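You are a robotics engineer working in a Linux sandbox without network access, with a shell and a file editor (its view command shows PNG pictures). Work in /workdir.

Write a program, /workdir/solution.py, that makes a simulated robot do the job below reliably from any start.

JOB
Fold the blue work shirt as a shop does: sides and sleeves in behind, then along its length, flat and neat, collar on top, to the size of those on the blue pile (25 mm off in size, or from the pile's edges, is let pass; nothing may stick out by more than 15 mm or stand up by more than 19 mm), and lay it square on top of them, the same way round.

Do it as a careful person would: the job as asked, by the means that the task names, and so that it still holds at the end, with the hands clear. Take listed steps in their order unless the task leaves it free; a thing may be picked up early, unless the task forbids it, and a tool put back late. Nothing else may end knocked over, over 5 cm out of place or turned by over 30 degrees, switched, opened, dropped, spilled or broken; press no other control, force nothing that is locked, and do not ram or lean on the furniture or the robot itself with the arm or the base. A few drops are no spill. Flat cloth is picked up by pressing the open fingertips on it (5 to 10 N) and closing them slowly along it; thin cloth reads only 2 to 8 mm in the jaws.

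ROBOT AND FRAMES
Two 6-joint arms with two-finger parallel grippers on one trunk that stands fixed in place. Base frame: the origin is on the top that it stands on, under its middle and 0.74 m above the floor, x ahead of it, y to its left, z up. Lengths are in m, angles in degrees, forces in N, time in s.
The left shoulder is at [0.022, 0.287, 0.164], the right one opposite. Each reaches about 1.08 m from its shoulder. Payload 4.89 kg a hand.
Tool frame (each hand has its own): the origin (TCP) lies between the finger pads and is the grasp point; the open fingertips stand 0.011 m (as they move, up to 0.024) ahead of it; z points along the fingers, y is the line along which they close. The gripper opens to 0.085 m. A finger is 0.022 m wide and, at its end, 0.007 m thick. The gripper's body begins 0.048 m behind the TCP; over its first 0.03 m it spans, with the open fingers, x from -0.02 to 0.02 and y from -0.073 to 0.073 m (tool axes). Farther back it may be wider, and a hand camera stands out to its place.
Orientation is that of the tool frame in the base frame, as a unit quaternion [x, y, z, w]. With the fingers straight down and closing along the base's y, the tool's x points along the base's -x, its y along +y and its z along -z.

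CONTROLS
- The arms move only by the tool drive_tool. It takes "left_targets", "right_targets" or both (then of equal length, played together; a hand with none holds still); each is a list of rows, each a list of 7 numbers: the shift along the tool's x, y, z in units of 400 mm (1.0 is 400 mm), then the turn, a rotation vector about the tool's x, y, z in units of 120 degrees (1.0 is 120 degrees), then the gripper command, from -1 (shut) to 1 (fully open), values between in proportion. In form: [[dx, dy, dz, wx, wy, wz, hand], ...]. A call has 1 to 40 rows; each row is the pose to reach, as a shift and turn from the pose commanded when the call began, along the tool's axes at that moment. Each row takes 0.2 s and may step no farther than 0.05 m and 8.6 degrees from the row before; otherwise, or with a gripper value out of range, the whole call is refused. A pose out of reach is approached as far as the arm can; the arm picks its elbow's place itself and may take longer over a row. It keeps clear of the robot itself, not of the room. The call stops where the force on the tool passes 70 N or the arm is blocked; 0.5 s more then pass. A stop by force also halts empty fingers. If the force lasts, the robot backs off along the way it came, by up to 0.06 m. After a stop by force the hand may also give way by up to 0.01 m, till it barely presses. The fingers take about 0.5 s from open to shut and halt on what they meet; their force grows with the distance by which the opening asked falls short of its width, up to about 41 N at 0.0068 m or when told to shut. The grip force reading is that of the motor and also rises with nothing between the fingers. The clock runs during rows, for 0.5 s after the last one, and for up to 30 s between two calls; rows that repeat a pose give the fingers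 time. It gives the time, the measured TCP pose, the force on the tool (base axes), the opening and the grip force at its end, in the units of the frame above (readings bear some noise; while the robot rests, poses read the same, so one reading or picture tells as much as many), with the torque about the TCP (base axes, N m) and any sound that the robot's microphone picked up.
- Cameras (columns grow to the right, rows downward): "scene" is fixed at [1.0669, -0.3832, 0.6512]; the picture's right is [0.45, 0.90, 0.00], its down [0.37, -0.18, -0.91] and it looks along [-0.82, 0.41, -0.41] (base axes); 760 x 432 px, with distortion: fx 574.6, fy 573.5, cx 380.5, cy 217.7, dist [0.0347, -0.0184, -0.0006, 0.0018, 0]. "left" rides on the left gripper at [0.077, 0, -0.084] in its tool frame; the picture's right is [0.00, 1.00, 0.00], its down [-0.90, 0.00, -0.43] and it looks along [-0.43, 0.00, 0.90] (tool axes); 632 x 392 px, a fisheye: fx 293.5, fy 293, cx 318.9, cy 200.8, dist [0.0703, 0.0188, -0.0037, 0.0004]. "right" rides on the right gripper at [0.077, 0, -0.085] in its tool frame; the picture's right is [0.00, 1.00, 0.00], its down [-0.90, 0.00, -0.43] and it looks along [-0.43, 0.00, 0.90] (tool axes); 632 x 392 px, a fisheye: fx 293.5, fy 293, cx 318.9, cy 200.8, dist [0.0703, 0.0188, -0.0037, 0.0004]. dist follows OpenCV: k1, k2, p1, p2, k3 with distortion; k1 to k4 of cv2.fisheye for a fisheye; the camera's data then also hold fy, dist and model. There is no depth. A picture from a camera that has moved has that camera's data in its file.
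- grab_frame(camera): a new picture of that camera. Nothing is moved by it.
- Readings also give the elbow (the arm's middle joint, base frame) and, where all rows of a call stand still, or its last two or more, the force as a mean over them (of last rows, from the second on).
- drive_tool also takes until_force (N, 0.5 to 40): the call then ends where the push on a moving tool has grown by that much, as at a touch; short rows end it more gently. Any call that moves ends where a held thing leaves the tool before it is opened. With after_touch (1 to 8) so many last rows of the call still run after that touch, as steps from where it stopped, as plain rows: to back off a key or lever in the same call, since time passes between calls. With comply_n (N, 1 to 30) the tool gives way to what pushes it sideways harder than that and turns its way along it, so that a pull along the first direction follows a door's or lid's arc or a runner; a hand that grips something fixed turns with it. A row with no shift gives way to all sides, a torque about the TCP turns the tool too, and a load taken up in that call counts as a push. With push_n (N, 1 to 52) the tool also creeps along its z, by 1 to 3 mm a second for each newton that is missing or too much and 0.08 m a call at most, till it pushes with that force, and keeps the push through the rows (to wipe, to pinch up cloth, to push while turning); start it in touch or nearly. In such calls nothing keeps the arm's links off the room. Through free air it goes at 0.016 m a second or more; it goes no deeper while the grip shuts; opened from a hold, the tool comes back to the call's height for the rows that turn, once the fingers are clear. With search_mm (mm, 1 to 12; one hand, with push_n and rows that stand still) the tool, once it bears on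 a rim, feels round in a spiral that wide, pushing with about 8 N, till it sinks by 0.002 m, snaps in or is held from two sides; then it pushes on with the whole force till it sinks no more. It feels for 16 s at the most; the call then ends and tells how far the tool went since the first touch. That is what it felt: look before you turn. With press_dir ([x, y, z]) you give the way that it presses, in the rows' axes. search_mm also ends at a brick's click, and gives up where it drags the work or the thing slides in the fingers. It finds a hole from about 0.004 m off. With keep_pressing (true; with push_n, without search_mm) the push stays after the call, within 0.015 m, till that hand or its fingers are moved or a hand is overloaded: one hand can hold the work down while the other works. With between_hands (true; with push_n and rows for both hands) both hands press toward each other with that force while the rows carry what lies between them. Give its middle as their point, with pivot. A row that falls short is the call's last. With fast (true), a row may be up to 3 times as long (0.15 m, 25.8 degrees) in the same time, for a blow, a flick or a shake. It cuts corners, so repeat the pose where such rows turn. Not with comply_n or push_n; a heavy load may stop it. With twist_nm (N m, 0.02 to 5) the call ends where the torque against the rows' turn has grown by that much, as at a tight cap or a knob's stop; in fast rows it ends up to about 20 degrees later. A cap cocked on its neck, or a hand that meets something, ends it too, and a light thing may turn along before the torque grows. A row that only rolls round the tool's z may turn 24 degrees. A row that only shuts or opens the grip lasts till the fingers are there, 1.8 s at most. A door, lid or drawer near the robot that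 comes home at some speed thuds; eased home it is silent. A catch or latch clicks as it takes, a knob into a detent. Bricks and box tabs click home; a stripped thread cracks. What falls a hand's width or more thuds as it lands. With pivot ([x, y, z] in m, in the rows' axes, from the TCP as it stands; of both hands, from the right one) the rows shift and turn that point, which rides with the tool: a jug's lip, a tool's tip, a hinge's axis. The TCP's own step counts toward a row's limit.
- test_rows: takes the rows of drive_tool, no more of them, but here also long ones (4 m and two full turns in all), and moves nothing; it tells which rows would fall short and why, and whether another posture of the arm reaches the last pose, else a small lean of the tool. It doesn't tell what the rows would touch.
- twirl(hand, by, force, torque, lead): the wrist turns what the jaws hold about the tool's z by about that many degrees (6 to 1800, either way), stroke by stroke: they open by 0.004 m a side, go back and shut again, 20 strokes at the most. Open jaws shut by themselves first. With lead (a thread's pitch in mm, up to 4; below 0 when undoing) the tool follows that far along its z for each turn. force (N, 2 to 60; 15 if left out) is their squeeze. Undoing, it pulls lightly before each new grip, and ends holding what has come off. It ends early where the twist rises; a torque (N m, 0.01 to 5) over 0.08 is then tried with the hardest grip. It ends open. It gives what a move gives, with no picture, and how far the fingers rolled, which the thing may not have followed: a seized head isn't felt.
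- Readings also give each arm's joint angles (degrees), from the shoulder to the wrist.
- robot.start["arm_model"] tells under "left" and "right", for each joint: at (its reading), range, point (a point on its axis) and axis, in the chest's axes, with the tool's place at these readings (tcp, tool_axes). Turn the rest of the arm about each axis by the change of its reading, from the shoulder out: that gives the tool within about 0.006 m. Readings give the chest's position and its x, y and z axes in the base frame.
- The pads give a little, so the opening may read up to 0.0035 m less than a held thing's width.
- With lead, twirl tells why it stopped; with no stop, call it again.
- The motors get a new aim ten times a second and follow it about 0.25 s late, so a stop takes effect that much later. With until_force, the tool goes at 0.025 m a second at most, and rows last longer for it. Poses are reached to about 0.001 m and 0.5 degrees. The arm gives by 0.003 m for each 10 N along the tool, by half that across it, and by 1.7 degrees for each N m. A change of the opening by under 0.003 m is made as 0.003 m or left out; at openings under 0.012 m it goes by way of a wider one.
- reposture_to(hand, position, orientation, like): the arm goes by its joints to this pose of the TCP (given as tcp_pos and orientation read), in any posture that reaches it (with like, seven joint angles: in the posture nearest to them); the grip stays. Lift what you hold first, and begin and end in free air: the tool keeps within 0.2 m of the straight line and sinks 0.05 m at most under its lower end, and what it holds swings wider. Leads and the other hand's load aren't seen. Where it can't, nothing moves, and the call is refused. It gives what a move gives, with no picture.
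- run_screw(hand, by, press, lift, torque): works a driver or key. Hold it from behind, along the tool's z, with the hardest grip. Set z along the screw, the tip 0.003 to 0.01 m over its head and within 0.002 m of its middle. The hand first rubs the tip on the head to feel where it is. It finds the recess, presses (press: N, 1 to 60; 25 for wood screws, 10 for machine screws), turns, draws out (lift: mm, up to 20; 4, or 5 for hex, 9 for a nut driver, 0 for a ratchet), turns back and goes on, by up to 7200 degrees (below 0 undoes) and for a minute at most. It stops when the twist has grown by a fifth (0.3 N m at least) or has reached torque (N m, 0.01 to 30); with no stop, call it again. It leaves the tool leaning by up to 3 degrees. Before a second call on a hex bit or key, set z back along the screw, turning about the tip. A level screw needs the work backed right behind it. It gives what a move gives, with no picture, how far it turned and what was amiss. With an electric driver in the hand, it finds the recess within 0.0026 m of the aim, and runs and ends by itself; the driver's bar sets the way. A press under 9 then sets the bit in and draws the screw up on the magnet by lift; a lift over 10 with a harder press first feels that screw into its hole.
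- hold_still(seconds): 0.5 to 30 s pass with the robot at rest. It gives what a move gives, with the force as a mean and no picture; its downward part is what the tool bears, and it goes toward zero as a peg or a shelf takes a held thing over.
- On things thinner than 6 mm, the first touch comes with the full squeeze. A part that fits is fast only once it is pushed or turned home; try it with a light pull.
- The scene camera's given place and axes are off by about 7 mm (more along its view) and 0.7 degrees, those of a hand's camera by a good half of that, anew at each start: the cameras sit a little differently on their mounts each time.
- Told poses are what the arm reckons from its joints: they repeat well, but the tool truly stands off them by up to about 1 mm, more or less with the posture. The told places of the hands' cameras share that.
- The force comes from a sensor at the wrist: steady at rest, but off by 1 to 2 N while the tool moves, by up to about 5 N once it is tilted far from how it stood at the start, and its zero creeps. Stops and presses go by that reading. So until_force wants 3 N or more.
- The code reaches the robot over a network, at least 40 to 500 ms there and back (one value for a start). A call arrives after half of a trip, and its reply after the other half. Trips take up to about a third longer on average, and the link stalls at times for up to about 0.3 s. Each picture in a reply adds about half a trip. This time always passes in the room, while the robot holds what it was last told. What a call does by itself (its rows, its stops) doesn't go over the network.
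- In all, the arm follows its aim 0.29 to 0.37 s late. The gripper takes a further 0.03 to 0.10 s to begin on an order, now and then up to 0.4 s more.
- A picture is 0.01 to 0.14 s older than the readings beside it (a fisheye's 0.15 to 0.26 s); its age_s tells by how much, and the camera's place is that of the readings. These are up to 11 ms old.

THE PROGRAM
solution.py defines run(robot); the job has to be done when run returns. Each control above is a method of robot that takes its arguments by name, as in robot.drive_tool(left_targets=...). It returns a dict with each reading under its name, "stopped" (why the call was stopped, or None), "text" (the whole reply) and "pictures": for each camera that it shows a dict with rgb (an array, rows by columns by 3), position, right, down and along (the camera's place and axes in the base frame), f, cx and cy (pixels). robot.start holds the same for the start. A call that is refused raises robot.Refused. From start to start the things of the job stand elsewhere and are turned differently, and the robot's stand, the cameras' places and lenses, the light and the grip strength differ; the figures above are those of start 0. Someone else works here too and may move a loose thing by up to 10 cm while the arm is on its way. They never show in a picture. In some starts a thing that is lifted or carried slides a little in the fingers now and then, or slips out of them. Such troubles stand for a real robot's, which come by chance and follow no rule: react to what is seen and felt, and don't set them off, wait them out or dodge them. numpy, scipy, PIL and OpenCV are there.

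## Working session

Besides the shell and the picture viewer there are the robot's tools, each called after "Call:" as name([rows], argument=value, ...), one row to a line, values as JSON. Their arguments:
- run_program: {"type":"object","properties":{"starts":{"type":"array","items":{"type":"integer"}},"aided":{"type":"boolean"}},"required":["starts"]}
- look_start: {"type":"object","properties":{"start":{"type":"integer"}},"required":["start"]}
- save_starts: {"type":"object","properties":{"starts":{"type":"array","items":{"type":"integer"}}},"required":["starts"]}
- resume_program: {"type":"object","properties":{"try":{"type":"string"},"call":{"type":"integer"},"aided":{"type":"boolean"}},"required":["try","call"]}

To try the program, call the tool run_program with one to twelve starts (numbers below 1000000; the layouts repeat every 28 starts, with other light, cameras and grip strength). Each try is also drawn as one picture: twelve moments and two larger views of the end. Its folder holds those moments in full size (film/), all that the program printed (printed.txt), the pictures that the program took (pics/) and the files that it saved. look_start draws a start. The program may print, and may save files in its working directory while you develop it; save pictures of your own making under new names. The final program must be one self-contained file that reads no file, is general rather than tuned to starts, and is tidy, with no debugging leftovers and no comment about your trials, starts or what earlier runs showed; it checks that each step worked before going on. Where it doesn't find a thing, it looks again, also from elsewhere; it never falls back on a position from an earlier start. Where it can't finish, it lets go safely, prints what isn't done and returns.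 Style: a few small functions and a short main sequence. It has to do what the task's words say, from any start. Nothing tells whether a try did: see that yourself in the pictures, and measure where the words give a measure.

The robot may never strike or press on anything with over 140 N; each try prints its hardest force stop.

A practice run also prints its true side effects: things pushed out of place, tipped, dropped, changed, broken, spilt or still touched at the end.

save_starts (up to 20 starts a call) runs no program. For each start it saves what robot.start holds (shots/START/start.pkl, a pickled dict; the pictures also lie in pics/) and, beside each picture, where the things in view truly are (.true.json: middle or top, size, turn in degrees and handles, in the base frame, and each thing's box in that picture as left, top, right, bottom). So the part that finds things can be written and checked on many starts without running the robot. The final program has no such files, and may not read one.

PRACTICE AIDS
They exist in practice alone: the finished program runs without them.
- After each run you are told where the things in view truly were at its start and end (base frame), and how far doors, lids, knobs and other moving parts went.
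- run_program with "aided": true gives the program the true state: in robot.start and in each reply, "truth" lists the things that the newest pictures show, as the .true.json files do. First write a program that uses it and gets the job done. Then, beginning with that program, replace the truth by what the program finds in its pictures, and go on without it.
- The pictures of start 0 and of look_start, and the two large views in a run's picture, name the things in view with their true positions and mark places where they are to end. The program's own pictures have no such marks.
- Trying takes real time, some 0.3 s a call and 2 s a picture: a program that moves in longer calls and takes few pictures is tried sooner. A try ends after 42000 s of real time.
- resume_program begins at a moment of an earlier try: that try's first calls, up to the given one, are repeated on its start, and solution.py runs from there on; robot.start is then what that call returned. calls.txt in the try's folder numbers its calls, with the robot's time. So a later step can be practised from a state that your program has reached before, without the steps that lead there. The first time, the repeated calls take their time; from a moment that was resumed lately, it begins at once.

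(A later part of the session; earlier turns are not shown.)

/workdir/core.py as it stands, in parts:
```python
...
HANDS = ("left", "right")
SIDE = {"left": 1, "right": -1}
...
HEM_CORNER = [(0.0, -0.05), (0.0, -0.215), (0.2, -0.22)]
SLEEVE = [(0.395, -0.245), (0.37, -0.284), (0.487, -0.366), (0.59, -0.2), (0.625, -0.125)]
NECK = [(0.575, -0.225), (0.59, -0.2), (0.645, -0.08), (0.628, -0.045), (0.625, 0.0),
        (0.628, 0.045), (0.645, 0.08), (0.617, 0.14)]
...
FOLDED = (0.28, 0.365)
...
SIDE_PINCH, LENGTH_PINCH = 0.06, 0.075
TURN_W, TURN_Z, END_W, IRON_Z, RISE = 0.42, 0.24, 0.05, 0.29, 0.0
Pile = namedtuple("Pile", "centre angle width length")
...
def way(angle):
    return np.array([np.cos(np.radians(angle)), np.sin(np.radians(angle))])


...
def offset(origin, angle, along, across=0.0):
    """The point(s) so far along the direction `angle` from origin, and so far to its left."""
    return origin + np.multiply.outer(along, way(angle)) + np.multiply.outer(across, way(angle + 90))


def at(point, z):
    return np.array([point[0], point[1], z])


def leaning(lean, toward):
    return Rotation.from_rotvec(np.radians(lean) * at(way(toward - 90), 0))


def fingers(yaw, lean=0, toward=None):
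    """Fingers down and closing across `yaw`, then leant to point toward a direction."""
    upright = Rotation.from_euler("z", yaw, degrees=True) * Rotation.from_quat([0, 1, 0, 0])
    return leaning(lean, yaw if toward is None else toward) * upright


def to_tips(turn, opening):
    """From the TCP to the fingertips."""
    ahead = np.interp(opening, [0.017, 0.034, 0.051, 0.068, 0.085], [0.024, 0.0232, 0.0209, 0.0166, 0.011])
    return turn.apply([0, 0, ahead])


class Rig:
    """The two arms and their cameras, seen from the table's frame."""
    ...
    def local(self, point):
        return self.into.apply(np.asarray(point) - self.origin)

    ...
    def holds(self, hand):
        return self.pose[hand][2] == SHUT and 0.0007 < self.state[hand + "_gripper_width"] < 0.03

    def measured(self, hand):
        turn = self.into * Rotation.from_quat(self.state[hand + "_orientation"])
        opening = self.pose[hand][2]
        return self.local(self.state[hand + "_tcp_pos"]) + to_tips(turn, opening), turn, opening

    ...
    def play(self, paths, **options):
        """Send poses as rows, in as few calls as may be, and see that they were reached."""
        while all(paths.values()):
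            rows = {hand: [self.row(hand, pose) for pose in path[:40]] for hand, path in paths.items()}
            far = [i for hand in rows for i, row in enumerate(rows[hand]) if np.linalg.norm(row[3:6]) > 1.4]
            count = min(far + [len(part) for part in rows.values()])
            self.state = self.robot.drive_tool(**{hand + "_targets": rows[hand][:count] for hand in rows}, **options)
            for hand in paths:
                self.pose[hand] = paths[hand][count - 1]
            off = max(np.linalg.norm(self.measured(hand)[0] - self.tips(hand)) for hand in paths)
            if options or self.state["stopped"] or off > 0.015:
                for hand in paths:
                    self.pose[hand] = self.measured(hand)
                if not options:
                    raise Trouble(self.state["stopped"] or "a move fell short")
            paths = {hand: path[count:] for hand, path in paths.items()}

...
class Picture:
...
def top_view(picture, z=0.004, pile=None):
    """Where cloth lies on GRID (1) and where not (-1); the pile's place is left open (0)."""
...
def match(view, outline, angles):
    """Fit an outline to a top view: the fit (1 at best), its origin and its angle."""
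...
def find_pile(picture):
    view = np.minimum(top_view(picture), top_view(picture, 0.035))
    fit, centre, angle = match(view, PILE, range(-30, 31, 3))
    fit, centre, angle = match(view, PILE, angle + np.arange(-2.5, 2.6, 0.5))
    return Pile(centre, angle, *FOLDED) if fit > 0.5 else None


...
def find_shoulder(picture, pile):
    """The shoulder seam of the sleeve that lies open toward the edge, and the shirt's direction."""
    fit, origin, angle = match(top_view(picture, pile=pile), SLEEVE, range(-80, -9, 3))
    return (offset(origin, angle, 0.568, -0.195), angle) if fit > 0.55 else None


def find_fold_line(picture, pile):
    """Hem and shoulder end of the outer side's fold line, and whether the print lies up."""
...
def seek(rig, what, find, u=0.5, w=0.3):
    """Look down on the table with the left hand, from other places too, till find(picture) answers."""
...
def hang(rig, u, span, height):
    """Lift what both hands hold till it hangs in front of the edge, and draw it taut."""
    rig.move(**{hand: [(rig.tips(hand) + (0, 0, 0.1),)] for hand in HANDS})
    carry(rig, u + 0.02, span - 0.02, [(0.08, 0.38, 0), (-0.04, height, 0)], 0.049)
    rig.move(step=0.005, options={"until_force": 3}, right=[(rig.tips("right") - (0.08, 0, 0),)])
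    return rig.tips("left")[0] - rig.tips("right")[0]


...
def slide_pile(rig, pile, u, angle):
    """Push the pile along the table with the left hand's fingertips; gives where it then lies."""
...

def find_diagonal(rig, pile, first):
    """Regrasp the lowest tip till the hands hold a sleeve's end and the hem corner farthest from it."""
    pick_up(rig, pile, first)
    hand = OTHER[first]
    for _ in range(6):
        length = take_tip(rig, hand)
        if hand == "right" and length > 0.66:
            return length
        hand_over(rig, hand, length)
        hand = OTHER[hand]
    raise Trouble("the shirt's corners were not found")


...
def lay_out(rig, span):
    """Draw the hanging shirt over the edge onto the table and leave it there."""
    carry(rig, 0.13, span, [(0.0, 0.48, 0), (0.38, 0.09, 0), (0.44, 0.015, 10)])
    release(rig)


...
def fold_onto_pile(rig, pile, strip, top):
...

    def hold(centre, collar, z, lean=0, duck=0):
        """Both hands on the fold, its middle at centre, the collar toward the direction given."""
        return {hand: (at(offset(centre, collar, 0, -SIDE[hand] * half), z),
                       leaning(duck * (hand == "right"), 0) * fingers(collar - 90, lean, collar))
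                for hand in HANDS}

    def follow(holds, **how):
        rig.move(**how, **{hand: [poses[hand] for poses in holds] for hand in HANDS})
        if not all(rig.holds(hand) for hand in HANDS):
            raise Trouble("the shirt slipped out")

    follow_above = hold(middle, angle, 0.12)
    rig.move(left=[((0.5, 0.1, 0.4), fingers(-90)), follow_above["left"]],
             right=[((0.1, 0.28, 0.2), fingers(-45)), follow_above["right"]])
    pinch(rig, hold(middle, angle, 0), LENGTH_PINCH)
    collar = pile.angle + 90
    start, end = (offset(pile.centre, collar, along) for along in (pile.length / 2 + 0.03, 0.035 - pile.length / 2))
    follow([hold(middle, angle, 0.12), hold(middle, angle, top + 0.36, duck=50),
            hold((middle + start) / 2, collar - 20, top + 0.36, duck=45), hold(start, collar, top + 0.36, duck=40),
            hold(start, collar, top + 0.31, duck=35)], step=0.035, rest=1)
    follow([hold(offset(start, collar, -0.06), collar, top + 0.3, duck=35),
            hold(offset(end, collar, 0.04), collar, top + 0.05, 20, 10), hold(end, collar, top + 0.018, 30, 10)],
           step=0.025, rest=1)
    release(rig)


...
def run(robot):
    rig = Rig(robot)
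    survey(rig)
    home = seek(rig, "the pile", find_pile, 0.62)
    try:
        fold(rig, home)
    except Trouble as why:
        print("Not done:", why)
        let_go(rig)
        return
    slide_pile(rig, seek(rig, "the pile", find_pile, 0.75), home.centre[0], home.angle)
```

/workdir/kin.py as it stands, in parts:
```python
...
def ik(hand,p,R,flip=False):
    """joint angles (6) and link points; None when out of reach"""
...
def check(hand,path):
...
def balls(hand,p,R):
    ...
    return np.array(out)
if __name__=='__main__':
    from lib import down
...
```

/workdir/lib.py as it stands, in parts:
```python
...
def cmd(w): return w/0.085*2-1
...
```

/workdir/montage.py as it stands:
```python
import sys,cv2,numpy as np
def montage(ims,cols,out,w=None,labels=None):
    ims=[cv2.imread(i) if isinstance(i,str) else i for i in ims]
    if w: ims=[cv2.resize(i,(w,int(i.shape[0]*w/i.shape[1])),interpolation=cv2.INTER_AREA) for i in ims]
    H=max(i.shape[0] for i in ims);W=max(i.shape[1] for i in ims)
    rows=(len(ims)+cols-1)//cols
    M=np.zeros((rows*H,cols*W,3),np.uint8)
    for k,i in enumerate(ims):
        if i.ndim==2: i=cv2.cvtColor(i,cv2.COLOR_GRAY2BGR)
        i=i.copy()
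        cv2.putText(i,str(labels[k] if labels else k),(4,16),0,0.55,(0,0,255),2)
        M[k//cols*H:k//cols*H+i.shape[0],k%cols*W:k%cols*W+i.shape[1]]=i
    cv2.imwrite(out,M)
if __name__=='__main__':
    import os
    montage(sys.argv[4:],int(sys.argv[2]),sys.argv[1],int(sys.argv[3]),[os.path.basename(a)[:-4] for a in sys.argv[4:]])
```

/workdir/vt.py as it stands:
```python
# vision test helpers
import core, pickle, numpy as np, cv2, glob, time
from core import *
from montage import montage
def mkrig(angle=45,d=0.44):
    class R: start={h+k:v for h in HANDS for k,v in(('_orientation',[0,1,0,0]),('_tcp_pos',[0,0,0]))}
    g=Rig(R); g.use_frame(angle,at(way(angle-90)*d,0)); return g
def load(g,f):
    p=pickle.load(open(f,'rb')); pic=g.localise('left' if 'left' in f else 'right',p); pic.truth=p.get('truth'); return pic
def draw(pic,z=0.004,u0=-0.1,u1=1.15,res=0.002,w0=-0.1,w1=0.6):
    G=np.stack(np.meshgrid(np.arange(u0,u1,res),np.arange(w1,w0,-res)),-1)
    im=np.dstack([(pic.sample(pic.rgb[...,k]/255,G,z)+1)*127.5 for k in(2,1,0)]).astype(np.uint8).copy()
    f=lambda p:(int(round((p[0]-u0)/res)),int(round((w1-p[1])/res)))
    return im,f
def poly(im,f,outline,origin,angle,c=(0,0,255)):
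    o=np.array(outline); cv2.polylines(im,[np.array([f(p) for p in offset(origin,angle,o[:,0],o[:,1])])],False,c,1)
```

View /workdir/v/a.png

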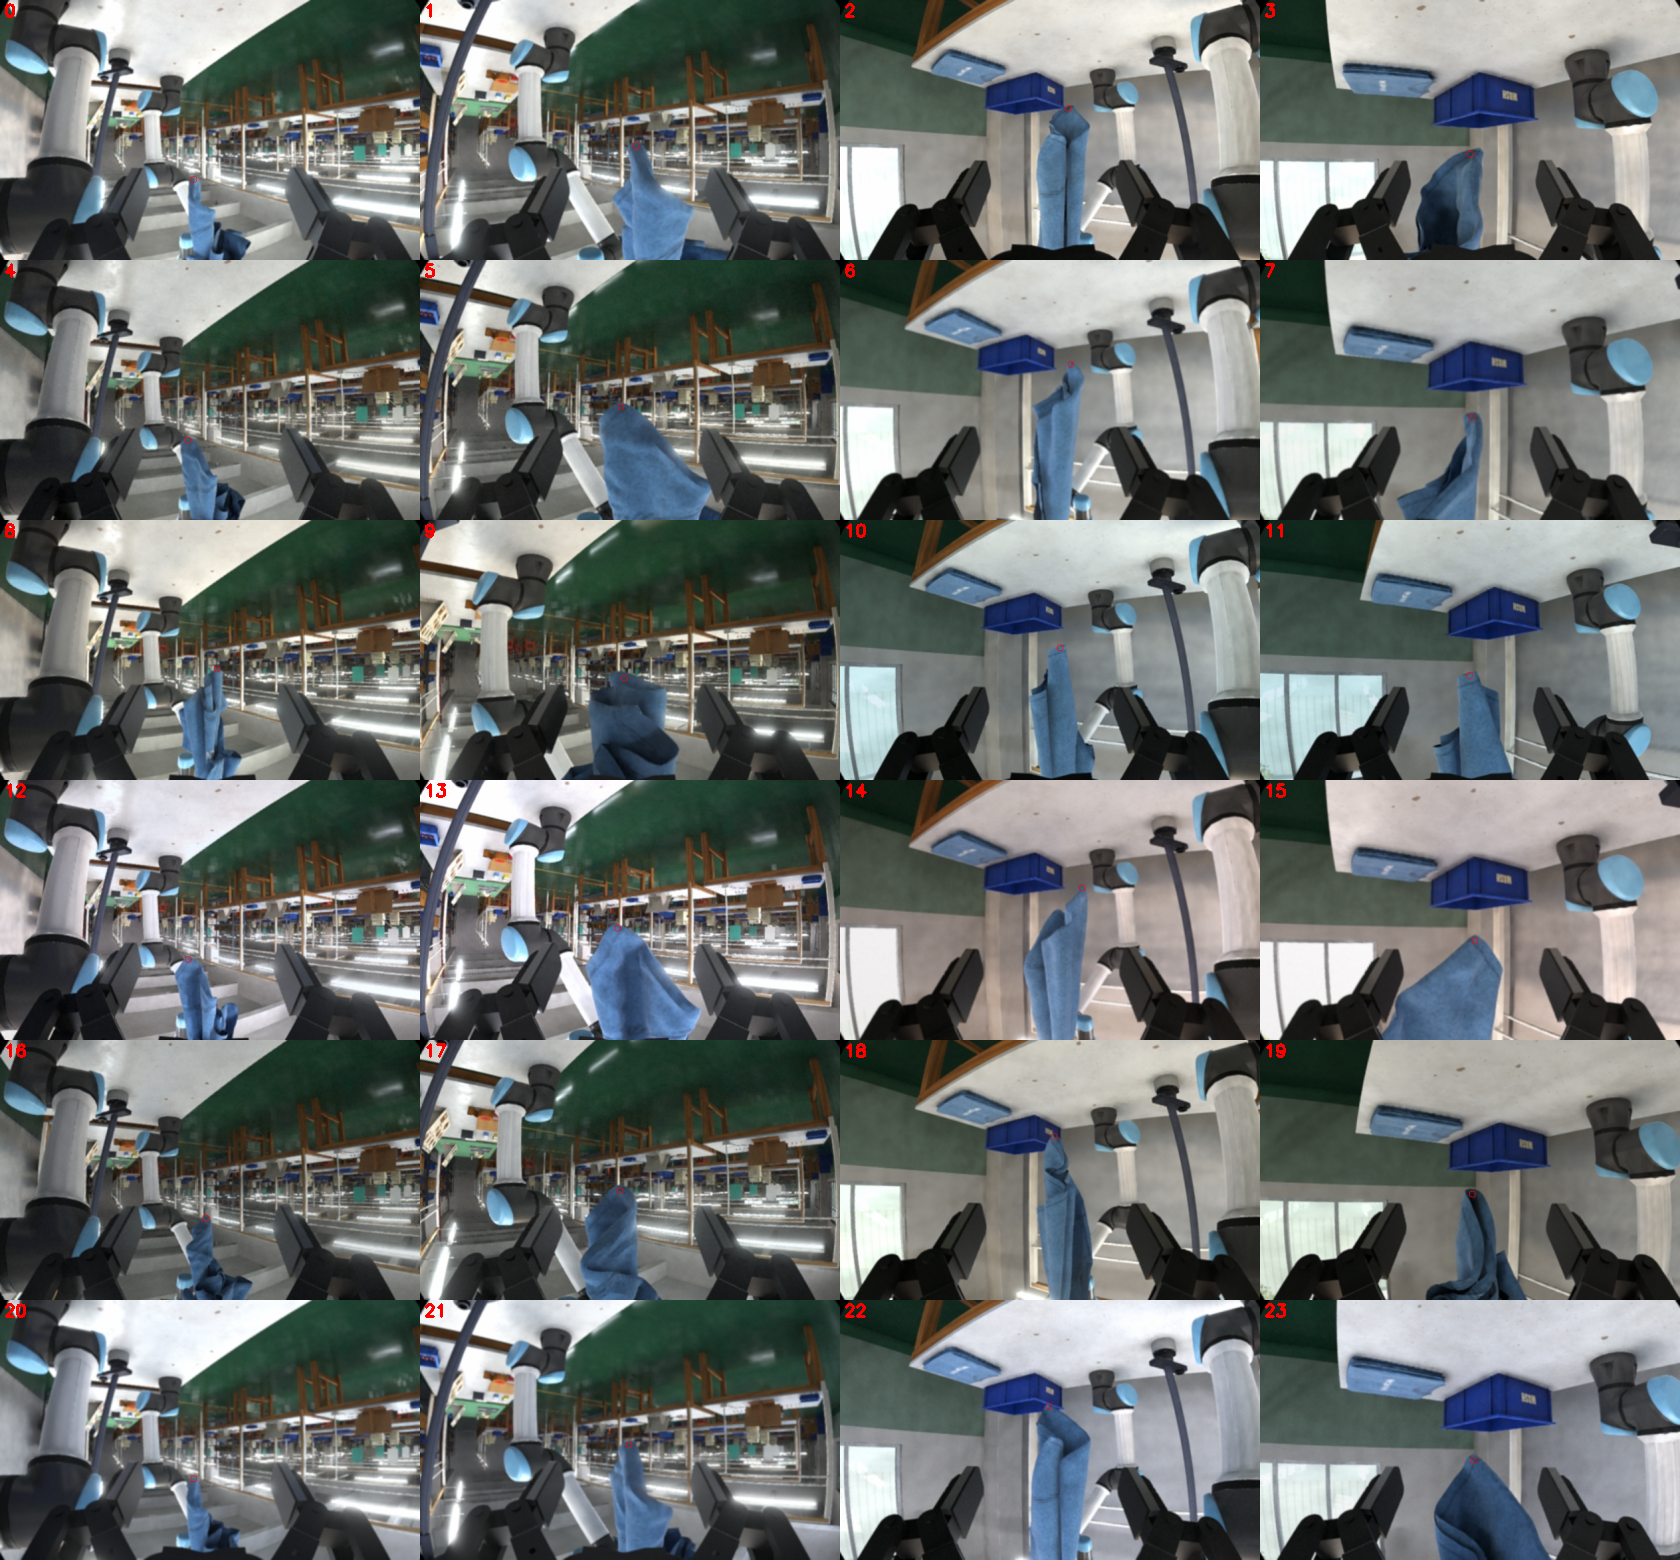

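```bash
cd /workdir; cat > t3.py <<'E'
from vt import *
D={1:0.435,2:0.45,3:0.445,4:0.45,6:0.39,8:0.445}
ims=[]
for i,d in D.items():
    g=mkrig(45,d); r=f'runs/013_start{i}/'
    pic=load(g,r+'a_left.pkl')
    pile=find_pile(pic); print(i,pile)
    pile=pile or Pile(np.array([0.915,0.22]),0,*FOLDED)
    view=top_view(pic,pile=pile)
    hem=match(view, HEM_CORNER, range(-21, 22, 3)); neck=match(view, NECK, range(-21, 22, 3))
    res=find_fold_line(pic,pile); print('  ',hem,neck,res)
    im,f=draw(pic); poly(im,f,HEM_CORNER,*hem[1:]); poly(im,f,NECK,*neck[1:])
    if res:
        for e in res[0]: cv2.circle(im,f(e),4,(0,255,255),-1)
    pic=load(g,r+'d_left.pkl'); im2,f=draw(pic)
    s=match(top_view(pic, pile=pile), SLEEVE, range(-80, -9, 3)); print('  ',s); poly(im2,f,SLEEVE,*s[1:])
    res=find_shoulder(pic,pile)
    if res: cv2.circle(im2,f(res[0]),4,(0,255,255),-1)
    ims+=[im2,im]
montage(ims,2,'v/a.png')
E
python t3.py
```

```text
1 Pile(centre=array([0.91342637, 0.23053239]), angle=np.float64(10.5), width=0.28, length=0.365)
   (0.6295839548110962, array([0.10496372, 0.20195604]), 3) (0.7386881709098816, array([0.11854281, 0.14671366]), 6) ((array([0.1342606, 0.0632993]), array([0.7149721 , 0.06862974])), np.True_)
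   (0.7540545463562012, array([0.28857438, 0.65526335]), -44)
2 Pile(centre=array([0.91254317, 0.23297538]), angle=np.float64(-3.5), width=0.28, length=0.365)
   (0.7203269004821777, array([0.10733333, 0.21766667]), 0) (0.6543806791305542, array([0.11854281, 0.14071366]), 6) ((array([0.12933333, 0.07766667]), array([0.7149721 , 0.06262974])), np.True_)
   (0.7293973565101624, array([0.31376344, 0.6268065 ]), -50)
3 Pile(centre=array([0.90188366, 0.21920313]), angle=np.float64(2.5), width=0.28, length=0.365)
   (0.7312371730804443, array([0.21979977, 0.23981248]), 6) (0.3929012715816498, array([0.12623016, 0.08338425]), 21) None
   (0.6016984581947327, array([0.08849793, 0.63459456]), -17)
4 Pile(centre=array([0.89936717, 0.26343165]), angle=np.float64(-1.0), width=0.28, length=0.365)
   (0.5915567278862, array([0.21296372, 0.21995604]), 3) (0.6372094750404358, array([0.10954281, 0.14371366]), 6) None
   (0.7500308752059937, array([0.2767047 , 0.65084866]), -41)
6 Pile(centre=array([0.90488366, 0.22820313]), angle=np.float64(2.5), width=0.28, length=0.365)
   (0.7283635139465332, array([0.14544736, 0.29241261]), -15) (0.6886489391326904, array([0.10585902, 0.18517368]), 3) ((array([0.13046306, 0.15148898]), array([0.69738433, 0.07598208])), np.True_)
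   (0.7578969597816467, array([0.2737047 , 0.60884866]), -41)
8 Pile(centre=array([0.90009091, 0.21263636]), angle=np.float64(0.0), width=0.28, length=0.365)
   (0.6838151812553406, array([0.11696372, 0.21395604]), 3) (0.47700053453445435, array([0.12392448, 0.09633391]), 9) None
   (0.7484403252601624, array([0.2857047 , 0.60884866]), -41)
```

View /workdir/v/a.png

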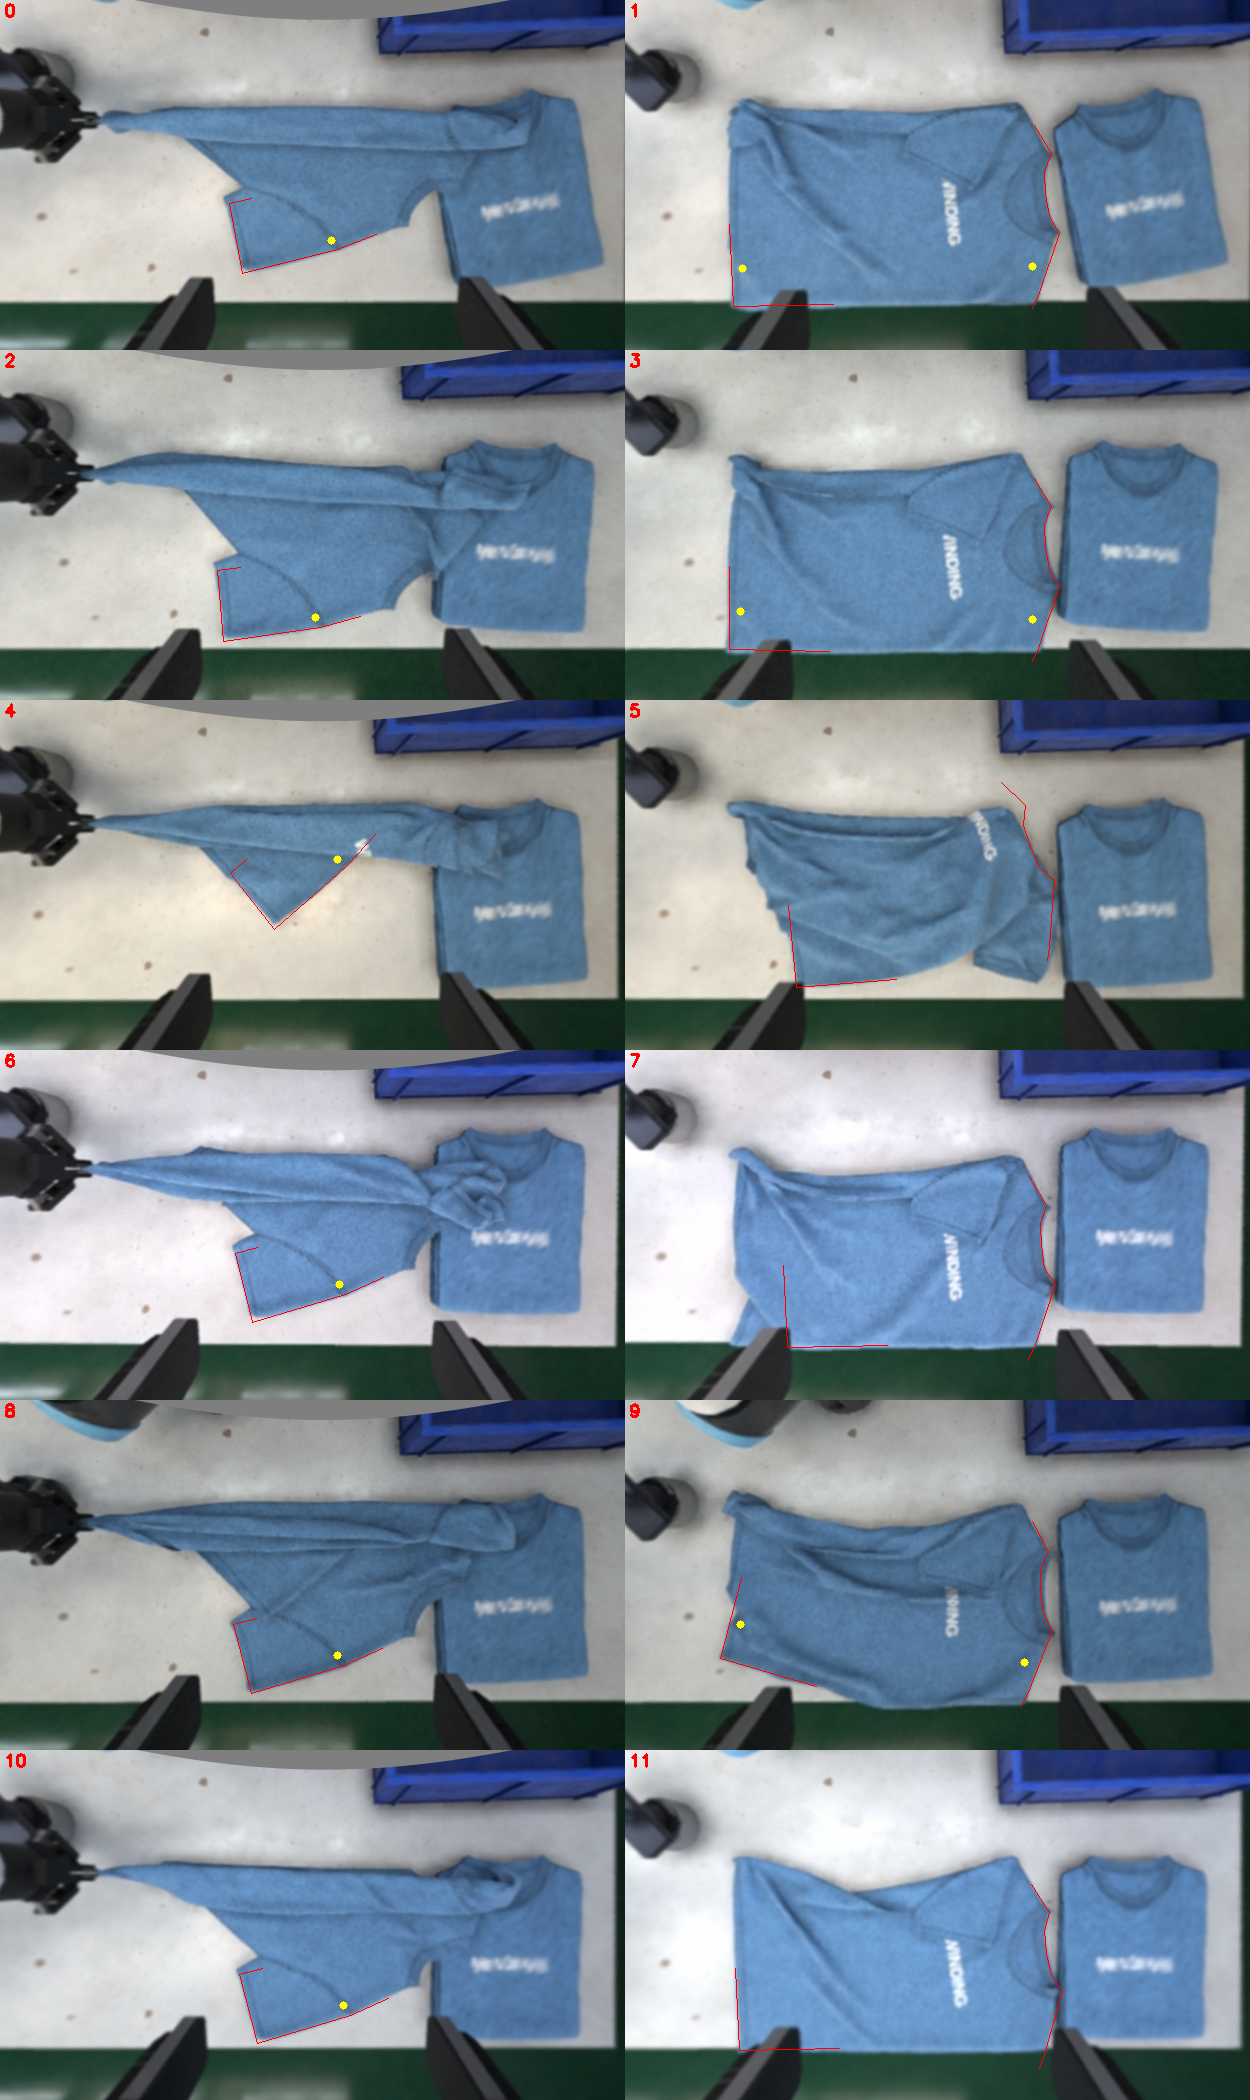

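```bash
cd /workdir; cat > mock.py <<'E'
# kinematic dry run of core.py: rows, reach, clearance; no cloth
import numpy as np,pickle,kin,json,sys,inspect,importlib
from scipy.spatial.transform import Rotation as Rot
import core
from core import *
class Mock:
    class Refused(Exception): pass
    def __init__(s,i,angle,d):
        s.start=pickle.load(open(f'/workdir/shots/{i}/start.pkl','rb'))
        s.st={k:v for k,v in s.start.items()}; s.st['stopped']=None; s.n=0; s.d=d; s.angle=angle; s.times={}
        s.cmd={h:(np.array(s.st[h+'_tcp_pos']),Rot.from_quat(s.st[h+'_orientation'])) for h in HANDS}
    def where(s): return '>'.join(f'{f.function}:{f.lineno}' for f in inspect.stack()[::-1] if f.filename.endswith('core.py') and f.function not in('run','move','play'))
    def drive_tool(s,**kw):
        s.n+=1; paths={h:[s.cmd[h]] for h in HANDS}; w=s.where()
        for h in HANDS:
            rows=kw.get(h+'_targets')
            if not rows: continue
            assert len(rows)<=40
            p,R=s.cmd[h]
            path=[(p,R)]+[(p+R.apply(np.array(r[:3])*.4),R*Rot.from_rotvec(np.array(r[3:6])*120,degrees=True)) for r in rows]
            m=3 if kw.get('fast') else 1
            for a,b in zip(path,path[1:]):
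                if not(np.linalg.norm(a[0]-b[0])<=0.05*m and np.degrees((a[1].inv()*b[1]).magnitude())<=8.6*m): print('STEP',w,h,np.linalg.norm(a[0]-b[0]),np.degrees((a[1].inv()*b[1]).magnitude()))
            if 'until_force' in kw: path=path[:max(2,int(len(path)*(0.35 if 'hang' in w else 0.65)))]
            bad=kin.check(h,path); paths[h]=path
            if bad: print('BAD',w,h,bad[:2],len(bad),'of',len(rows))
            s.cmd[h]=path[-1]
            s.st[h+'_tcp_pos']=list(path[-1][0]);s.st[h+'_orientation']=list(path[-1][1].as_quat()); n=len(path)-1
            s.st[h+'_gripper_width']=max(0.004,(rows[-1][6]+1)/2*0.085)
        s.clear(paths,n,w); s.st['time_s']+=0.2*n+0.8
        k='>'.join(x.split(':')[0] for x in w.split('>')[:2]); s.times[k]=s.times.get(k,0)+0.2*n+0.8
        return dict(s.st)
    def clear(s,paths,n,where):
        worst={}
        for i in range(1,n+1):
            B={h:kin.balls(h,*P[min(i,len(P)-1)]) for h,P in paths.items()}
            if any(b is None for b in B.values()): continue
            a,b=B['left'],B['right']
            c={'arms':(np.linalg.norm(a[:,None,:3]-b[None,:,:3],axis=2)-a[:,None,3]-b[None,:,3]).min()}
            for h,b in B.items():
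                c['pole '+h]=(np.hypot(b[:,0]+0.05,b[:,1])-b[:,3]-np.where(b[:,2]-b[:,3]<0.11,0.06,0.02)).min()
                c['table '+h]=(b[:,2]-b[:,3]).min()+0.015
                u=b[:,:2]@way(s.angle); w=b[:,:2]@way(s.angle+90)+s.d
                c['crate '+h]=(np.linalg.norm(np.maximum([0.62-u,0.52-w,b[:,2]-0.16],0),axis=0)-b[:,3]).min()
                c['self '+h]=(np.linalg.norm(b[:10,None,:3]-b[None,28:,:3],axis=2)-b[:10,None,3]-b[None,28:,3]).min()
            for k,v in c.items():
                if v<0.02 and v<worst.get(k,(9,))[0]: worst[k]=(round(float(v),3),i)
        if worst: print('NEAR',where,worst,'of',n)
    def hold_still(s,seconds): s.st['time_s']+=seconds; return dict(s.st)
D={0:.40,1:.435,2:.45,3:.445,4:.45,5:.5,6:.39,7:.40,8:.445,9:.455,10:.40,11:.495}
def dry(i):
    ang=90 if i==5 else 45; m=Mock(i,ang,D[i]); S={'pile':Pile(np.array([0.6,0.23]),8,*FOLDED),'n':0}
    import fakes; importlib.reload(fakes); fakes.patch(core,m,S)
    core.run(m); print('start',i,'calls',m.n,'time',round(m.st['time_s']),{k:round(v) for k,v in m.times.items()})
if __name__=='__main__':
    for i in sys.argv[1:]: importlib.reload(core); dry(int(i))
E
cat > fakes.py <<'E'
import numpy as np,inspect
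def patch(c,m,S):
    class P:
        def __init__(s,pos): s.position=pos
    def look(rig,hand):
        t,R,_=rig.pose[hand]; return P(t+R.apply([0.077,0,-0.1]))
    c.Rig.look=look
    c.find_edge=lambda p:(m.angle,c.at(c.way(m.angle-90)*m.d,0))
    def find_pile(p):
        for f in inspect.stack():
            if f.function=='slide_pile': S['pile']=S['pile']._replace(centre=np.array([f.frame.f_locals['u'],0.23]),angle=f.frame.f_locals['angle'])
        return S['pile']
    c.find_pile=find_pile
    c.find_heap=lambda p,pile:(np.array([0.2,0.2]),True)
    def find_tip(p,holder):
        S['n']+=1; r=holder+[0.03,0.03,-(0.48 if S['n']<3 else 0.72)]-p.position; return r/np.linalg.norm(r)
    c.find_tip=find_tip
    c.find_shoulder=lambda p,pile:(np.array([0.57,0.11]),-44)
    c.find_fold_line=lambda p,pile:((np.array([0.14,0.13]),np.array([0.71,0.12])),True)
    u=np.arange(0.04,0.685,0.003)
    c.find_strip=lambda p,pile:(u,0*u+0.04,0*u+0.32)
E
python mock.py 1 6 11
```

```text
NEAR fold:597>spread:526>lay_out:531>carry:373 {'pole right': (0.016, 19)} of 20
NEAR fold:597>spread:526>lay_out:532>release:368 {'pole right': (0.016, 1)} of 19
NEAR fold:601>fold_onto_pile:571 {'arms': (-0.033, 16)} of 16
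NEAR fold:601>fold_onto_pile:573>pinch:344 {'arms': (-0.034, 5)} of 5
NEAR fold:601>fold_onto_pile:573>pinch:352 {'arms': (-0.034, 5)} of 5
NEAR fold:601>fold_onto_pile:576>follow:566 {'arms': (-0.034, 4)} of 40
NEAR fold:601>fold_onto_pile:579>follow:566 {'arms': (0.016, 1)} of 22
start 1 calls 50 time 170 {'survey': 5, 'seek': 3, 'fold>slide_pile': 23, 'fold>find_diagonal': 32, 'fold>spread': 33, 'fold>fold_sides': 27, 'fold>seek': 1, 'fold>feel_top': 8, 'fold>fold_onto_pile': 27, 'slide_pile': 8, 'slide_pile>seek': 3}
NEAR fold:597>spread:526>lay_out:531>carry:373 {'pole right': (0.003, 19)} of 20
NEAR fold:597>spread:526>lay_out:532>release:368 {'pole right': (0.003, 1)} of 19
NEAR fold:601>fold_onto_pile:571 {'arms': (-0.046, 16)} of 16
NEAR fold:601>fold_onto_pile:573>pinch:344 {'arms': (-0.047, 1)} of 5
NEAR fold:601>fold_onto_pile:573>pinch:352 {'arms': (-0.047, 1)} of 5
NEAR fold:601>fold_onto_pile:576>follow:566 {'arms': (-0.047, 1)} of 40
NEAR fold:601>fold_onto_pile:579>follow:566 {'arms': (-0.004, 1)} of 23
start 6 calls 50 time 170 {'survey': 4, 'seek': 3, 'fold>slide_pile': 23, 'fold>find_diagonal': 32, 'fold>spread': 33, 'fold>fold_sides': 27, 'fold>seek': 1, 'fold>feel_top': 8, 'fold>fold_onto_pile': 27, 'slide_pile': 8, 'slide_pile>seek': 3}
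NEAR fold:601>fold_onto_pile:571 {'arms': (-0.017, 16)} of 16
NEAR fold:601>fold_onto_pile:573>pinch:344 {'arms': (-0.018, 1)} of 5
NEAR fold:601>fold_onto_pile:573>pinch:352 {'arms': (-0.018, 1)} of 5
NEAR fold:601>fold_onto_pile:576>follow:566 {'arms': (-0.018, 1)} of 40
start 11 calls 50 time 170 {'survey': 4, 'seek': 3, 'fold>slide_pile': 23, 'fold>find_diagonal': 32, 'fold>spread': 34, 'fold>fold_sides': 27, 'fold>seek': 1, 'fold>feel_top': 8, 'fold>fold_onto_pile': 27, 'slide_pile': 8, 'slide_pile>seek': 3}
```

```bash
cd /workdir; cat > t4.py <<'E'
from vt import *
import kin
def B(g,h,tips,turn):
    p=g.into.inv().apply(np.array(tips)-to_tips(turn,0.06))+g.origin
    return kin.balls(h,p,g.into.inv()*turn),kin.ik(h,p,g.into.inv()*turn)
for d in(0.39,0.495):
  g=mkrig(45,d)
  for u in(0.28,0.325,0.37,0.42):
    for ll in(-15,0,15):
      out=[]
      for lr in(-30,-20,-10,0,15,30):
        a,qa=B(g,'left',(u,0.055,0),fingers(-90,ll));b,qb=B(g,'right',(u,0.305,0),fingers(-90,-lr))
        M=np.linalg.norm(a[:,None,:3]-b[None,:,:3],axis=2)-a[:,None,3]-b[None,:,3]
        out.append((round(float(M.min()),3),*map(int,np.unravel_index(M.argmin(),M.shape))))
      print(d,u,ll,out)
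print(np.round(g.local(qa[1]),2)); print(np.round(g.local(qb[1]),2))
E
python t4.py
```

```text
0.39 0.28 -15 [(0.034, 4, 26), (0.057, 4, 26), (0.027, 23, 20), (-0.002, 23, 20), (-0.017, 23, 20), (0.004, 25, 20)]
0.39 0.28 0 [(0.028, 23, 20), (-0.007, 23, 20), (-0.035, 23, 20), (-0.042, 23, 20), (-0.02, 23, 21), (-0.058, 23, 27)]
0.39 0.28 15 [(-0.03, 23, 20), (-0.048, 23, 20), (-0.041, 25, 20), (-0.032, 26, 20), (-0.065, 23, 27), (-0.083, 25, 27)]
0.39 0.325 -15 [(0.034, 4, 25), (0.058, 5, 25), (0.028, 23, 20), (-0.003, 23, 20), (-0.022, 23, 20), (-0.002, 23, 21)]
0.39 0.325 0 [(0.03, 23, 20), (-0.006, 23, 20), (-0.036, 23, 20), (-0.047, 23, 20), (-0.027, 23, 21), (-0.057, 22, 27)]
0.39 0.325 15 [(-0.03, 23, 20), (-0.051, 23, 20), (-0.045, 23, 20), (-0.032, 26, 20), (-0.068, 23, 26), (-0.08, 25, 27)]
0.39 0.37 -15 [(0.034, 4, 23), (0.057, 5, 23), (0.029, 23, 20), (-0.004, 23, 20), (-0.026, 23, 20), (-0.007, 23, 21)]
0.39 0.37 0 [(0.033, 23, 20), (-0.004, 23, 20), (-0.037, 23, 20), (-0.052, 23, 20), (-0.034, 23, 21), (-0.061, 22, 27)]
0.39 0.37 15 [(-0.029, 23, 20), (-0.052, 23, 20), (-0.05, 23, 20), (-0.037, 23, 21), (-0.073, 22, 29), (-0.082, 25, 26)]
0.39 0.42 -15 [(0.044, 4, 23), (0.059, 16, 20), (0.03, 23, 20), (-0.004, 23, 20), (-0.031, 23, 20), (-0.013, 23, 21)]
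0.39 0.42 0 [(0.032, 22, 20), (-0.002, 23, 20), (-0.036, 23, 20), (-0.057, 23, 20), (-0.041, 23, 21), (-0.063, 22, 27)]
0.39 0.42 15 [(-0.026, 23, 20), (-0.053, 23, 20), (-0.056, 23, 20), (-0.044, 23, 21), (-0.075, 22, 29), (-0.086, 25, 26)]
0.495 0.28 -15 [(0.063, 6, 25), (0.078, 7, 26), (0.051, 23, 20), (0.027, 23, 20), (0.011, 23, 20), (0.005, 23, 27)]
0.495 0.28 0 [(0.044, 23, 20), (0.016, 23, 20), (-0.005, 23, 20), (-0.012, 23, 20), (-0.016, 23, 27), (-0.058, 23, 27)]
0.495 0.28 15 [(-0.013, 23, 20), (-0.025, 23, 20), (-0.019, 23, 20), (-0.008, 22, 29), (-0.066, 23, 27), (-0.083, 25, 27)]
0.495 0.325 -15 [(0.062, 6, 25), (0.077, 7, 25), (0.05, 23, 20), (0.024, 23, 20), (0.005, 23, 20), (0.003, 22, 27)]
0.495 0.325 0 [(0.045, 23, 20), (0.015, 23, 20), (-0.008, 23, 20), (-0.018, 23, 20), (-0.019, 22, 27), (-0.056, 23, 27)]
0.495 0.325 15 [(-0.014, 23, 20), (-0.028, 23, 20), (-0.025, 23, 20), (-0.014, 23, 21), (-0.064, 22, 27), (-0.081, 25, 27)]
0.495 0.37 -15 [(0.059, 6, 23), (0.075, 7, 23), (0.049, 23, 20), (0.022, 23, 20), (-0.0, 23, 20), (0.0, 22, 27)]
0.495 0.37 0 [(0.046, 23, 20), (0.015, 23, 20), (-0.011, 23, 20), (-0.023, 23, 20), (-0.022, 22, 27), (-0.059, 22, 27)]
0.495 0.37 15 [(-0.014, 23, 20), (-0.031, 23, 20), (-0.03, 23, 20), (-0.02, 23, 21), (-0.069, 22, 29), (-0.083, 25, 26)]
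0.495 0.42 -15 [(0.062, 6, 23), (0.069, 13, 27), (0.04, 14, 27), (0.019, 23, 20), (-0.006, 23, 20), (-0.002, 22, 27)]
0.495 0.42 0 [(0.048, 23, 20), (0.015, 23, 20), (-0.013, 23, 20), (-0.029, 23, 20), (-0.024, 22, 27), (-0.062, 22, 27)]
0.495 0.42 15 [(-0.014, 23, 20), (-0.034, 23, 20), (-0.036, 23, 20), (-0.026, 23, 21), (-0.074, 22, 29), (-0.087, 25, 26)]
[[0.21 0.7  0.16]
 [0.29 0.47 0.51]
 [0.42 0.51 0.51]
 [0.51 0.26 0.23]
 [0.39 0.21 0.23]
 [0.42 0.12 0.25]
 [0.42 0.1  0.16]
 [0.42 0.07 0.06]
 [0.42 0.06 0.02]
 [0.42 0.16 0.08]]
[[-0.23  0.29  0.16]
 [ 0.03  0.25  0.49]
 [ 0.01  0.12  0.49]
 [ 0.3   0.07  0.24]
 [ 0.32  0.19  0.24]
 [ 0.42  0.17  0.23]
 [ 0.42  0.22  0.14]
 [ 0.42  0.27  0.05]
 [ 0.42  0.3   0.02]
 [ 0.42  0.32  0.13]]
```

```bash
cd /workdir; python - <<'E'
s=open('core.py').read()
s=s.replace("[(0.0, 0.48, 0), (0.38, 0.09, 0), (0.44, 0.015, 10)]","[(0.0, 0.48, 0), (0.38, 0.09, 15), (0.44, 0.015, 25)]")
s=s.replace('''    def hold(centre, collar, z, lean=0, duck=0):
        """Both hands on the fold, its middle at centre, the collar toward the direction given."""
        return {hand: (at(offset(centre, collar, 0, -SIDE[hand] * half), z),
                       leaning(duck * (hand == "right"), 0) * fingers(collar - 90, lean, collar))
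                for hand in HANDS}
''','''    def hold(centre, collar, z, lean=0, splay=(15, 20)):
        """Both hands on the fold, its middle at centre, the collar toward the direction given."""
        return {hand: (at(offset(centre, collar, 0, -SIDE[hand] * half), z),
                       leaning(lean, collar) * fingers(collar - 90, -SIDE[hand] * apart))
                for hand, apart in zip(HANDS, splay)}
''')
s=s.replace('''    follow([hold(middle, angle, 0.12), hold(middle, angle, top + 0.36, duck=50),
            hold((middle + start) / 2, collar - 20, top + 0.36, duck=45), hold(start, collar, top + 0.36, duck=40),
            hold(start, collar, top + 0.31, duck=35)], step=0.035, rest=1)
    follow([hold(offset(start, collar, -0.06), collar, top + 0.3, duck=35),
            hold(offset(end, collar, 0.04), collar, top + 0.05, 20, 10), hold(end, collar, top + 0.018, 30, 10)],
           step=0.025, rest=1)
''','''    follow([hold(middle, angle, 0.12), hold(middle + (0.03, 0), angle + 40, 0.3, 0, (10, 20)),
            hold((middle + start) / 2, collar - 20, top + 0.38, 0, (0, 25)), hold(start, collar, top + 0.38, 0, (0, 35)),
            hold(start, collar, top + 0.31, 0, (0, 35))], step=0.035, rest=1)
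    follow([hold(offset(start, collar, -0.06), collar, top + 0.3, 0, (0, 35)),
            hold(offset(end, collar, 0.04), collar, top + 0.05, 20, (0, 10)),
            hold(end, collar, top + 0.018, 30, (0, 10))], step=0.025, rest=1)
''')
open('core.py','w').write(s)
E
python mock.py 1 6 11
```

```text
NEAR fold:601>fold_onto_pile:576>follow:566 {'arms': (0.002, 33)} of 36
NEAR fold:601>fold_onto_pile:579>follow:566 {'arms': (0.016, 1)} of 22
start 1 calls 50 time 170 {'survey': 5, 'seek': 3, 'fold>slide_pile': 23, 'fold>find_diagonal': 32, 'fold>spread': 34, 'fold>fold_sides': 27, 'fold>seek': 1, 'fold>feel_top': 8, 'fold>fold_onto_pile': 26, 'slide_pile': 8, 'slide_pile>seek': 3}
NEAR fold:597>spread:526>lay_out:531>carry:373 {'pole right': (0.009, 20)} of 20
NEAR fold:597>spread:526>lay_out:532>release:368 {'pole right': (0.009, 2)} of 20
NEAR fold:601>fold_onto_pile:576>follow:566 {'arms': (-0.021, 29)} of 36
NEAR fold:601>fold_onto_pile:579>follow:566 {'arms': (-0.004, 1)} of 23
start 6 calls 50 time 169 {'survey': 4, 'seek': 3, 'fold>slide_pile': 23, 'fold>find_diagonal': 32, 'fold>spread': 34, 'fold>fold_sides': 27, 'fold>seek': 1, 'fold>feel_top': 8, 'fold>fold_onto_pile': 26, 'slide_pile': 8, 'slide_pile>seek': 3}
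start 11 calls 50 time 170 {'survey': 4, 'seek': 3, 'fold>slide_pile': 23, 'fold>find_diagonal': 32, 'fold>spread': 34, 'fold>fold_sides': 27, 'fold>seek': 1, 'fold>feel_top': 8, 'fold>fold_onto_pile': 26, 'slide_pile': 8, 'slide_pile>seek': 3}
```

```bash
cd /workdir; python - <<'E'
s=open('core.py').read()
s=s.replace('''collar - 20, top + 0.38, 0, (0, 25)), hold(start, collar, top + 0.38, 0, (0, 35)),
            hold(start, collar, top + 0.31, 0, (0, 35))]''','''collar - 20, top + 0.38, 10, (0, 25)), hold(start, collar, top + 0.38, 20, (0, 35)),
            hold(start, collar, top + 0.31, 20, (0, 35))]''').replace("top + 0.3, 0, (0, 35)","top + 0.3, 20, (0, 35)")
s=s.replace("(0.44, 0.015, 25)]","(0.44, 0.015, 35)]")
open('core.py','w').write(s)
E
python mock.py 1 6 11; cat lib.py | sed -n 1,200p | grep -n "truth\|log\|say" ; cat mk.sh
```

```text
NEAR fold:601>fold_onto_pile:576>follow:566 {'arms': (0.017, 32)} of 36
start 1 calls 50 time 170 {'survey': 5, 'seek': 3, 'fold>slide_pile': 23, 'fold>find_diagonal': 32, 'fold>spread': 34, 'fold>fold_sides': 27, 'fold>seek': 1, 'fold>feel_top': 8, 'fold>fold_onto_pile': 26, 'slide_pile': 8, 'slide_pile>seek': 3}
NEAR fold:597>spread:526>lay_out:531>carry:373 {'pole right': (0.015, 19)} of 20
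NEAR fold:597>spread:526>lay_out:532>release:368 {'pole right': (0.015, 1)} of 20
NEAR fold:601>fold_onto_pile:576>follow:566 {'arms': (0.006, 32)} of 36
start 6 calls 50 time 169 {'survey': 4, 'seek': 3, 'fold>slide_pile': 23, 'fold>find_diagonal': 32, 'fold>spread': 34, 'fold>fold_sides': 27, 'fold>seek': 1, 'fold>feel_top': 8, 'fold>fold_onto_pile': 26, 'slide_pile': 8, 'slide_pile>seek': 3}
start 11 calls 50 time 170 {'survey': 4, 'seek': 3, 'fold>slide_pile': 23, 'fold>find_diagonal': 32, 'fold>spread': 34, 'fold>fold_sides': 27, 'fold>seek': 1, 'fold>feel_top': 8, 'fold>fold_onto_pile': 26, 'slide_pile': 8, 'slide_pile>seek': 3}
59:                    if 'push_n' not in kw: log('  resync',h,round(err,4),s.last['stopped'],[l for l in s.last['text'].split('\n') if 'reach' in l or 'short' in l])
86:            d=dict(pic); d['truth']=r.get('truth'); d['read']={k:v for k,v in s.last.items() if k not in('pictures','arm_model')}
90:    for t in g.last.get('truth') or []:
92:def say(g,tag):
94:    log(tag,'t',L['time_s'],'wall %.0f'%(time.time()-T0),*[f"| {h[0]} {L[h+'_tcp_pos']} w{L[h+'_gripper_width']} F{L[h+'_wrist_force']}" for h in HANDS],L['stopped'] or '')
104:def log(*a):
105:    with open('log.txt','a') as f: print(*a,file=f)
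106:def truth(g,cam,name):
107:    r=g.r.grab_frame(camera=cam); t=[t for t in r['truth'] if t['name']=='blue work shirt']
108:    d=dict(r['pictures'][cam]); d['truth']=r['truth']; d['read']={k:v for k,v in g.last.items() if k not in('pictures','arm_model')}
110:    if t: log('   ',name,t[0]['own_corners'],t[0]['neck'],t[0]['lies_open']); return t[0]
114:        import traceback; log(traceback.format_exc())
#!/bin/bash
cat lib.py "$@" > solution.py
```

```bash
cd /workdir; cat > dev.py <<'E'


# ---- development wrapper
import os, sys, time, pickle, inspect, traceback
T0 = time.time()
def log(*a):
    with open('log.txt', 'a') as f: print(*a, file=f)
def chain():
    return '>'.join(f.function for f in inspect.stack(0)[::-1] if f.frame.f_globals is globals() and f.function not in
                    ('run', 'move', 'play', 'chain', 'call', 'look', 'fold', 'save', 'spied', '<lambda>', '<listcomp>', '<dictcomp>'))
class Spy:
    def __init__(s, robot):
        s.r, s.start, s.Refused, s.n, s.k, s.last = robot, robot.start, robot.Refused, 0, 0, robot.start
    def save(s, r, cam, where):
        d = dict(r['pictures'][cam]); d['truth'] = r.get('truth'); d['frame'] = (RIG[0].angle, RIG[0].origin); d['where'] = where
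        d['read'] = {k: v for k, v in s.last.items() if k not in ('pictures', 'arm_model', 'truth')}
        d['rgb'] = cv2.imencode('.png', np.asarray(d['rgb']))[1]
        pickle.dump(d, open(f"{s.n:03d}_{where.split('>')[0]}_{cam}.pkl", 'wb'))
        for t in r.get('truth') or []:
            if t['name'] == 'blue work shirt':
                log('      truth', np.round(RIG[0].local(t['own_corners'] + [t['neck']]), 3).tolist(), 'top', t['top_z'])
    def __getattr__(s, name):
        def call(**kw):
            r = getattr(s.r, name)(**kw); s.n += 1; where = chain(); g = RIG[0]
            if name == 'grab_frame':
                log(s.n, 'look', kw['camera'], where); s.save(r, kw['camera'], where); return r
            s.last = r
            log(s.n, where, 't', r['time_s'], 'wall %.0f' % (time.time() - T0), *[
                f"| {h[0]} {np.round(g.local(r[h + '_tcp_pos']), 3).tolist()} w{r[h + '_gripper_width']} F{np.round(g.into.apply(r[h + '_wrist_force']), 1).tolist()}"
                for h in HANDS], r['stopped'] or '', *[l for l in r['text'].split('\n') if any(k in l for k in ('reach', 'short', 'sound', 'heard'))])
            if any(where.endswith(k) for k in SCENE):
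                q = s.r.grab_frame(camera='scene'); s.n += 1; s.save(q, 'scene', where)
            return r
        return call
RIG = []
_init = Rig.__init__
def _new_init(self, robot):
    RIG[:] = [self]; _init(self, robot)
Rig.__init__ = _new_init
def _spy(f):
    def spied(*a, **k):
        out = f(*a, **k)
        with np.printoptions(precision=3, suppress=True, threshold=12): log('   ', f.__name__, out)
        return out
    return spied
for _n in [n for n in list(globals()) if n.startswith('find_') or n in ('take_tip', 'hang', 'feel_top') or n.startswith('judge')]:
    globals()[_n] = _spy(globals()[_n])
_run = run
SCENE = ()
def run(robot):
    start = int(os.getcwd().split('start')[-1])
    globals().update(COMMON); globals().update(LANES.get(start, {})); log('lane', start, COMMON, LANES.get(start))
    spy = Spy(robot)
    try:
        _run(spy)
    except Exception:
        log(traceback.format_exc())
    log('end')
E
cat > mk.sh <<'E'
#!/bin/bash
cat core.py dev.py lanes.py > solution.py; python -c "import solution"
E
cat > lanes.py <<'E'
COMMON = dict(SCENE=('carry', 'follow'))
LANES = {
    29: {},
    30: dict(SIDE_PINCH=0.05, LENGTH_PINCH=0.06),
    31: dict(RISE=0.04),
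    32: dict(TURN_W=0.44, TURN_Z=0.2, IRON_Z=0.24),
    35: dict(TURN_W=0.38, TURN_Z=0.28, IRON_Z=0.3, RISE=0.04),
    39: dict(SIDE_PINCH=0.07, LENGTH_PINCH=0.085),
}
E
python - <<'E'
s=open('/workdir/core.py').read()
s=s.replace('''    slide_pile(rig, seek(rig, "the pile", find_pile, 0.75), home.centre[0], home.angle)''','''    slide_pile(rig, seek(rig, "the pile", find_pile, 0.75), home.centre[0], home.angle)
''')
s=s.replace("def find_diagonal(","def take_diagonal(").replace("find_diagonal(rig","take_diagonal(rig")
open('/workdir/core.py','w').write(s)
E
./mk.sh
```

```text
(no output)
```

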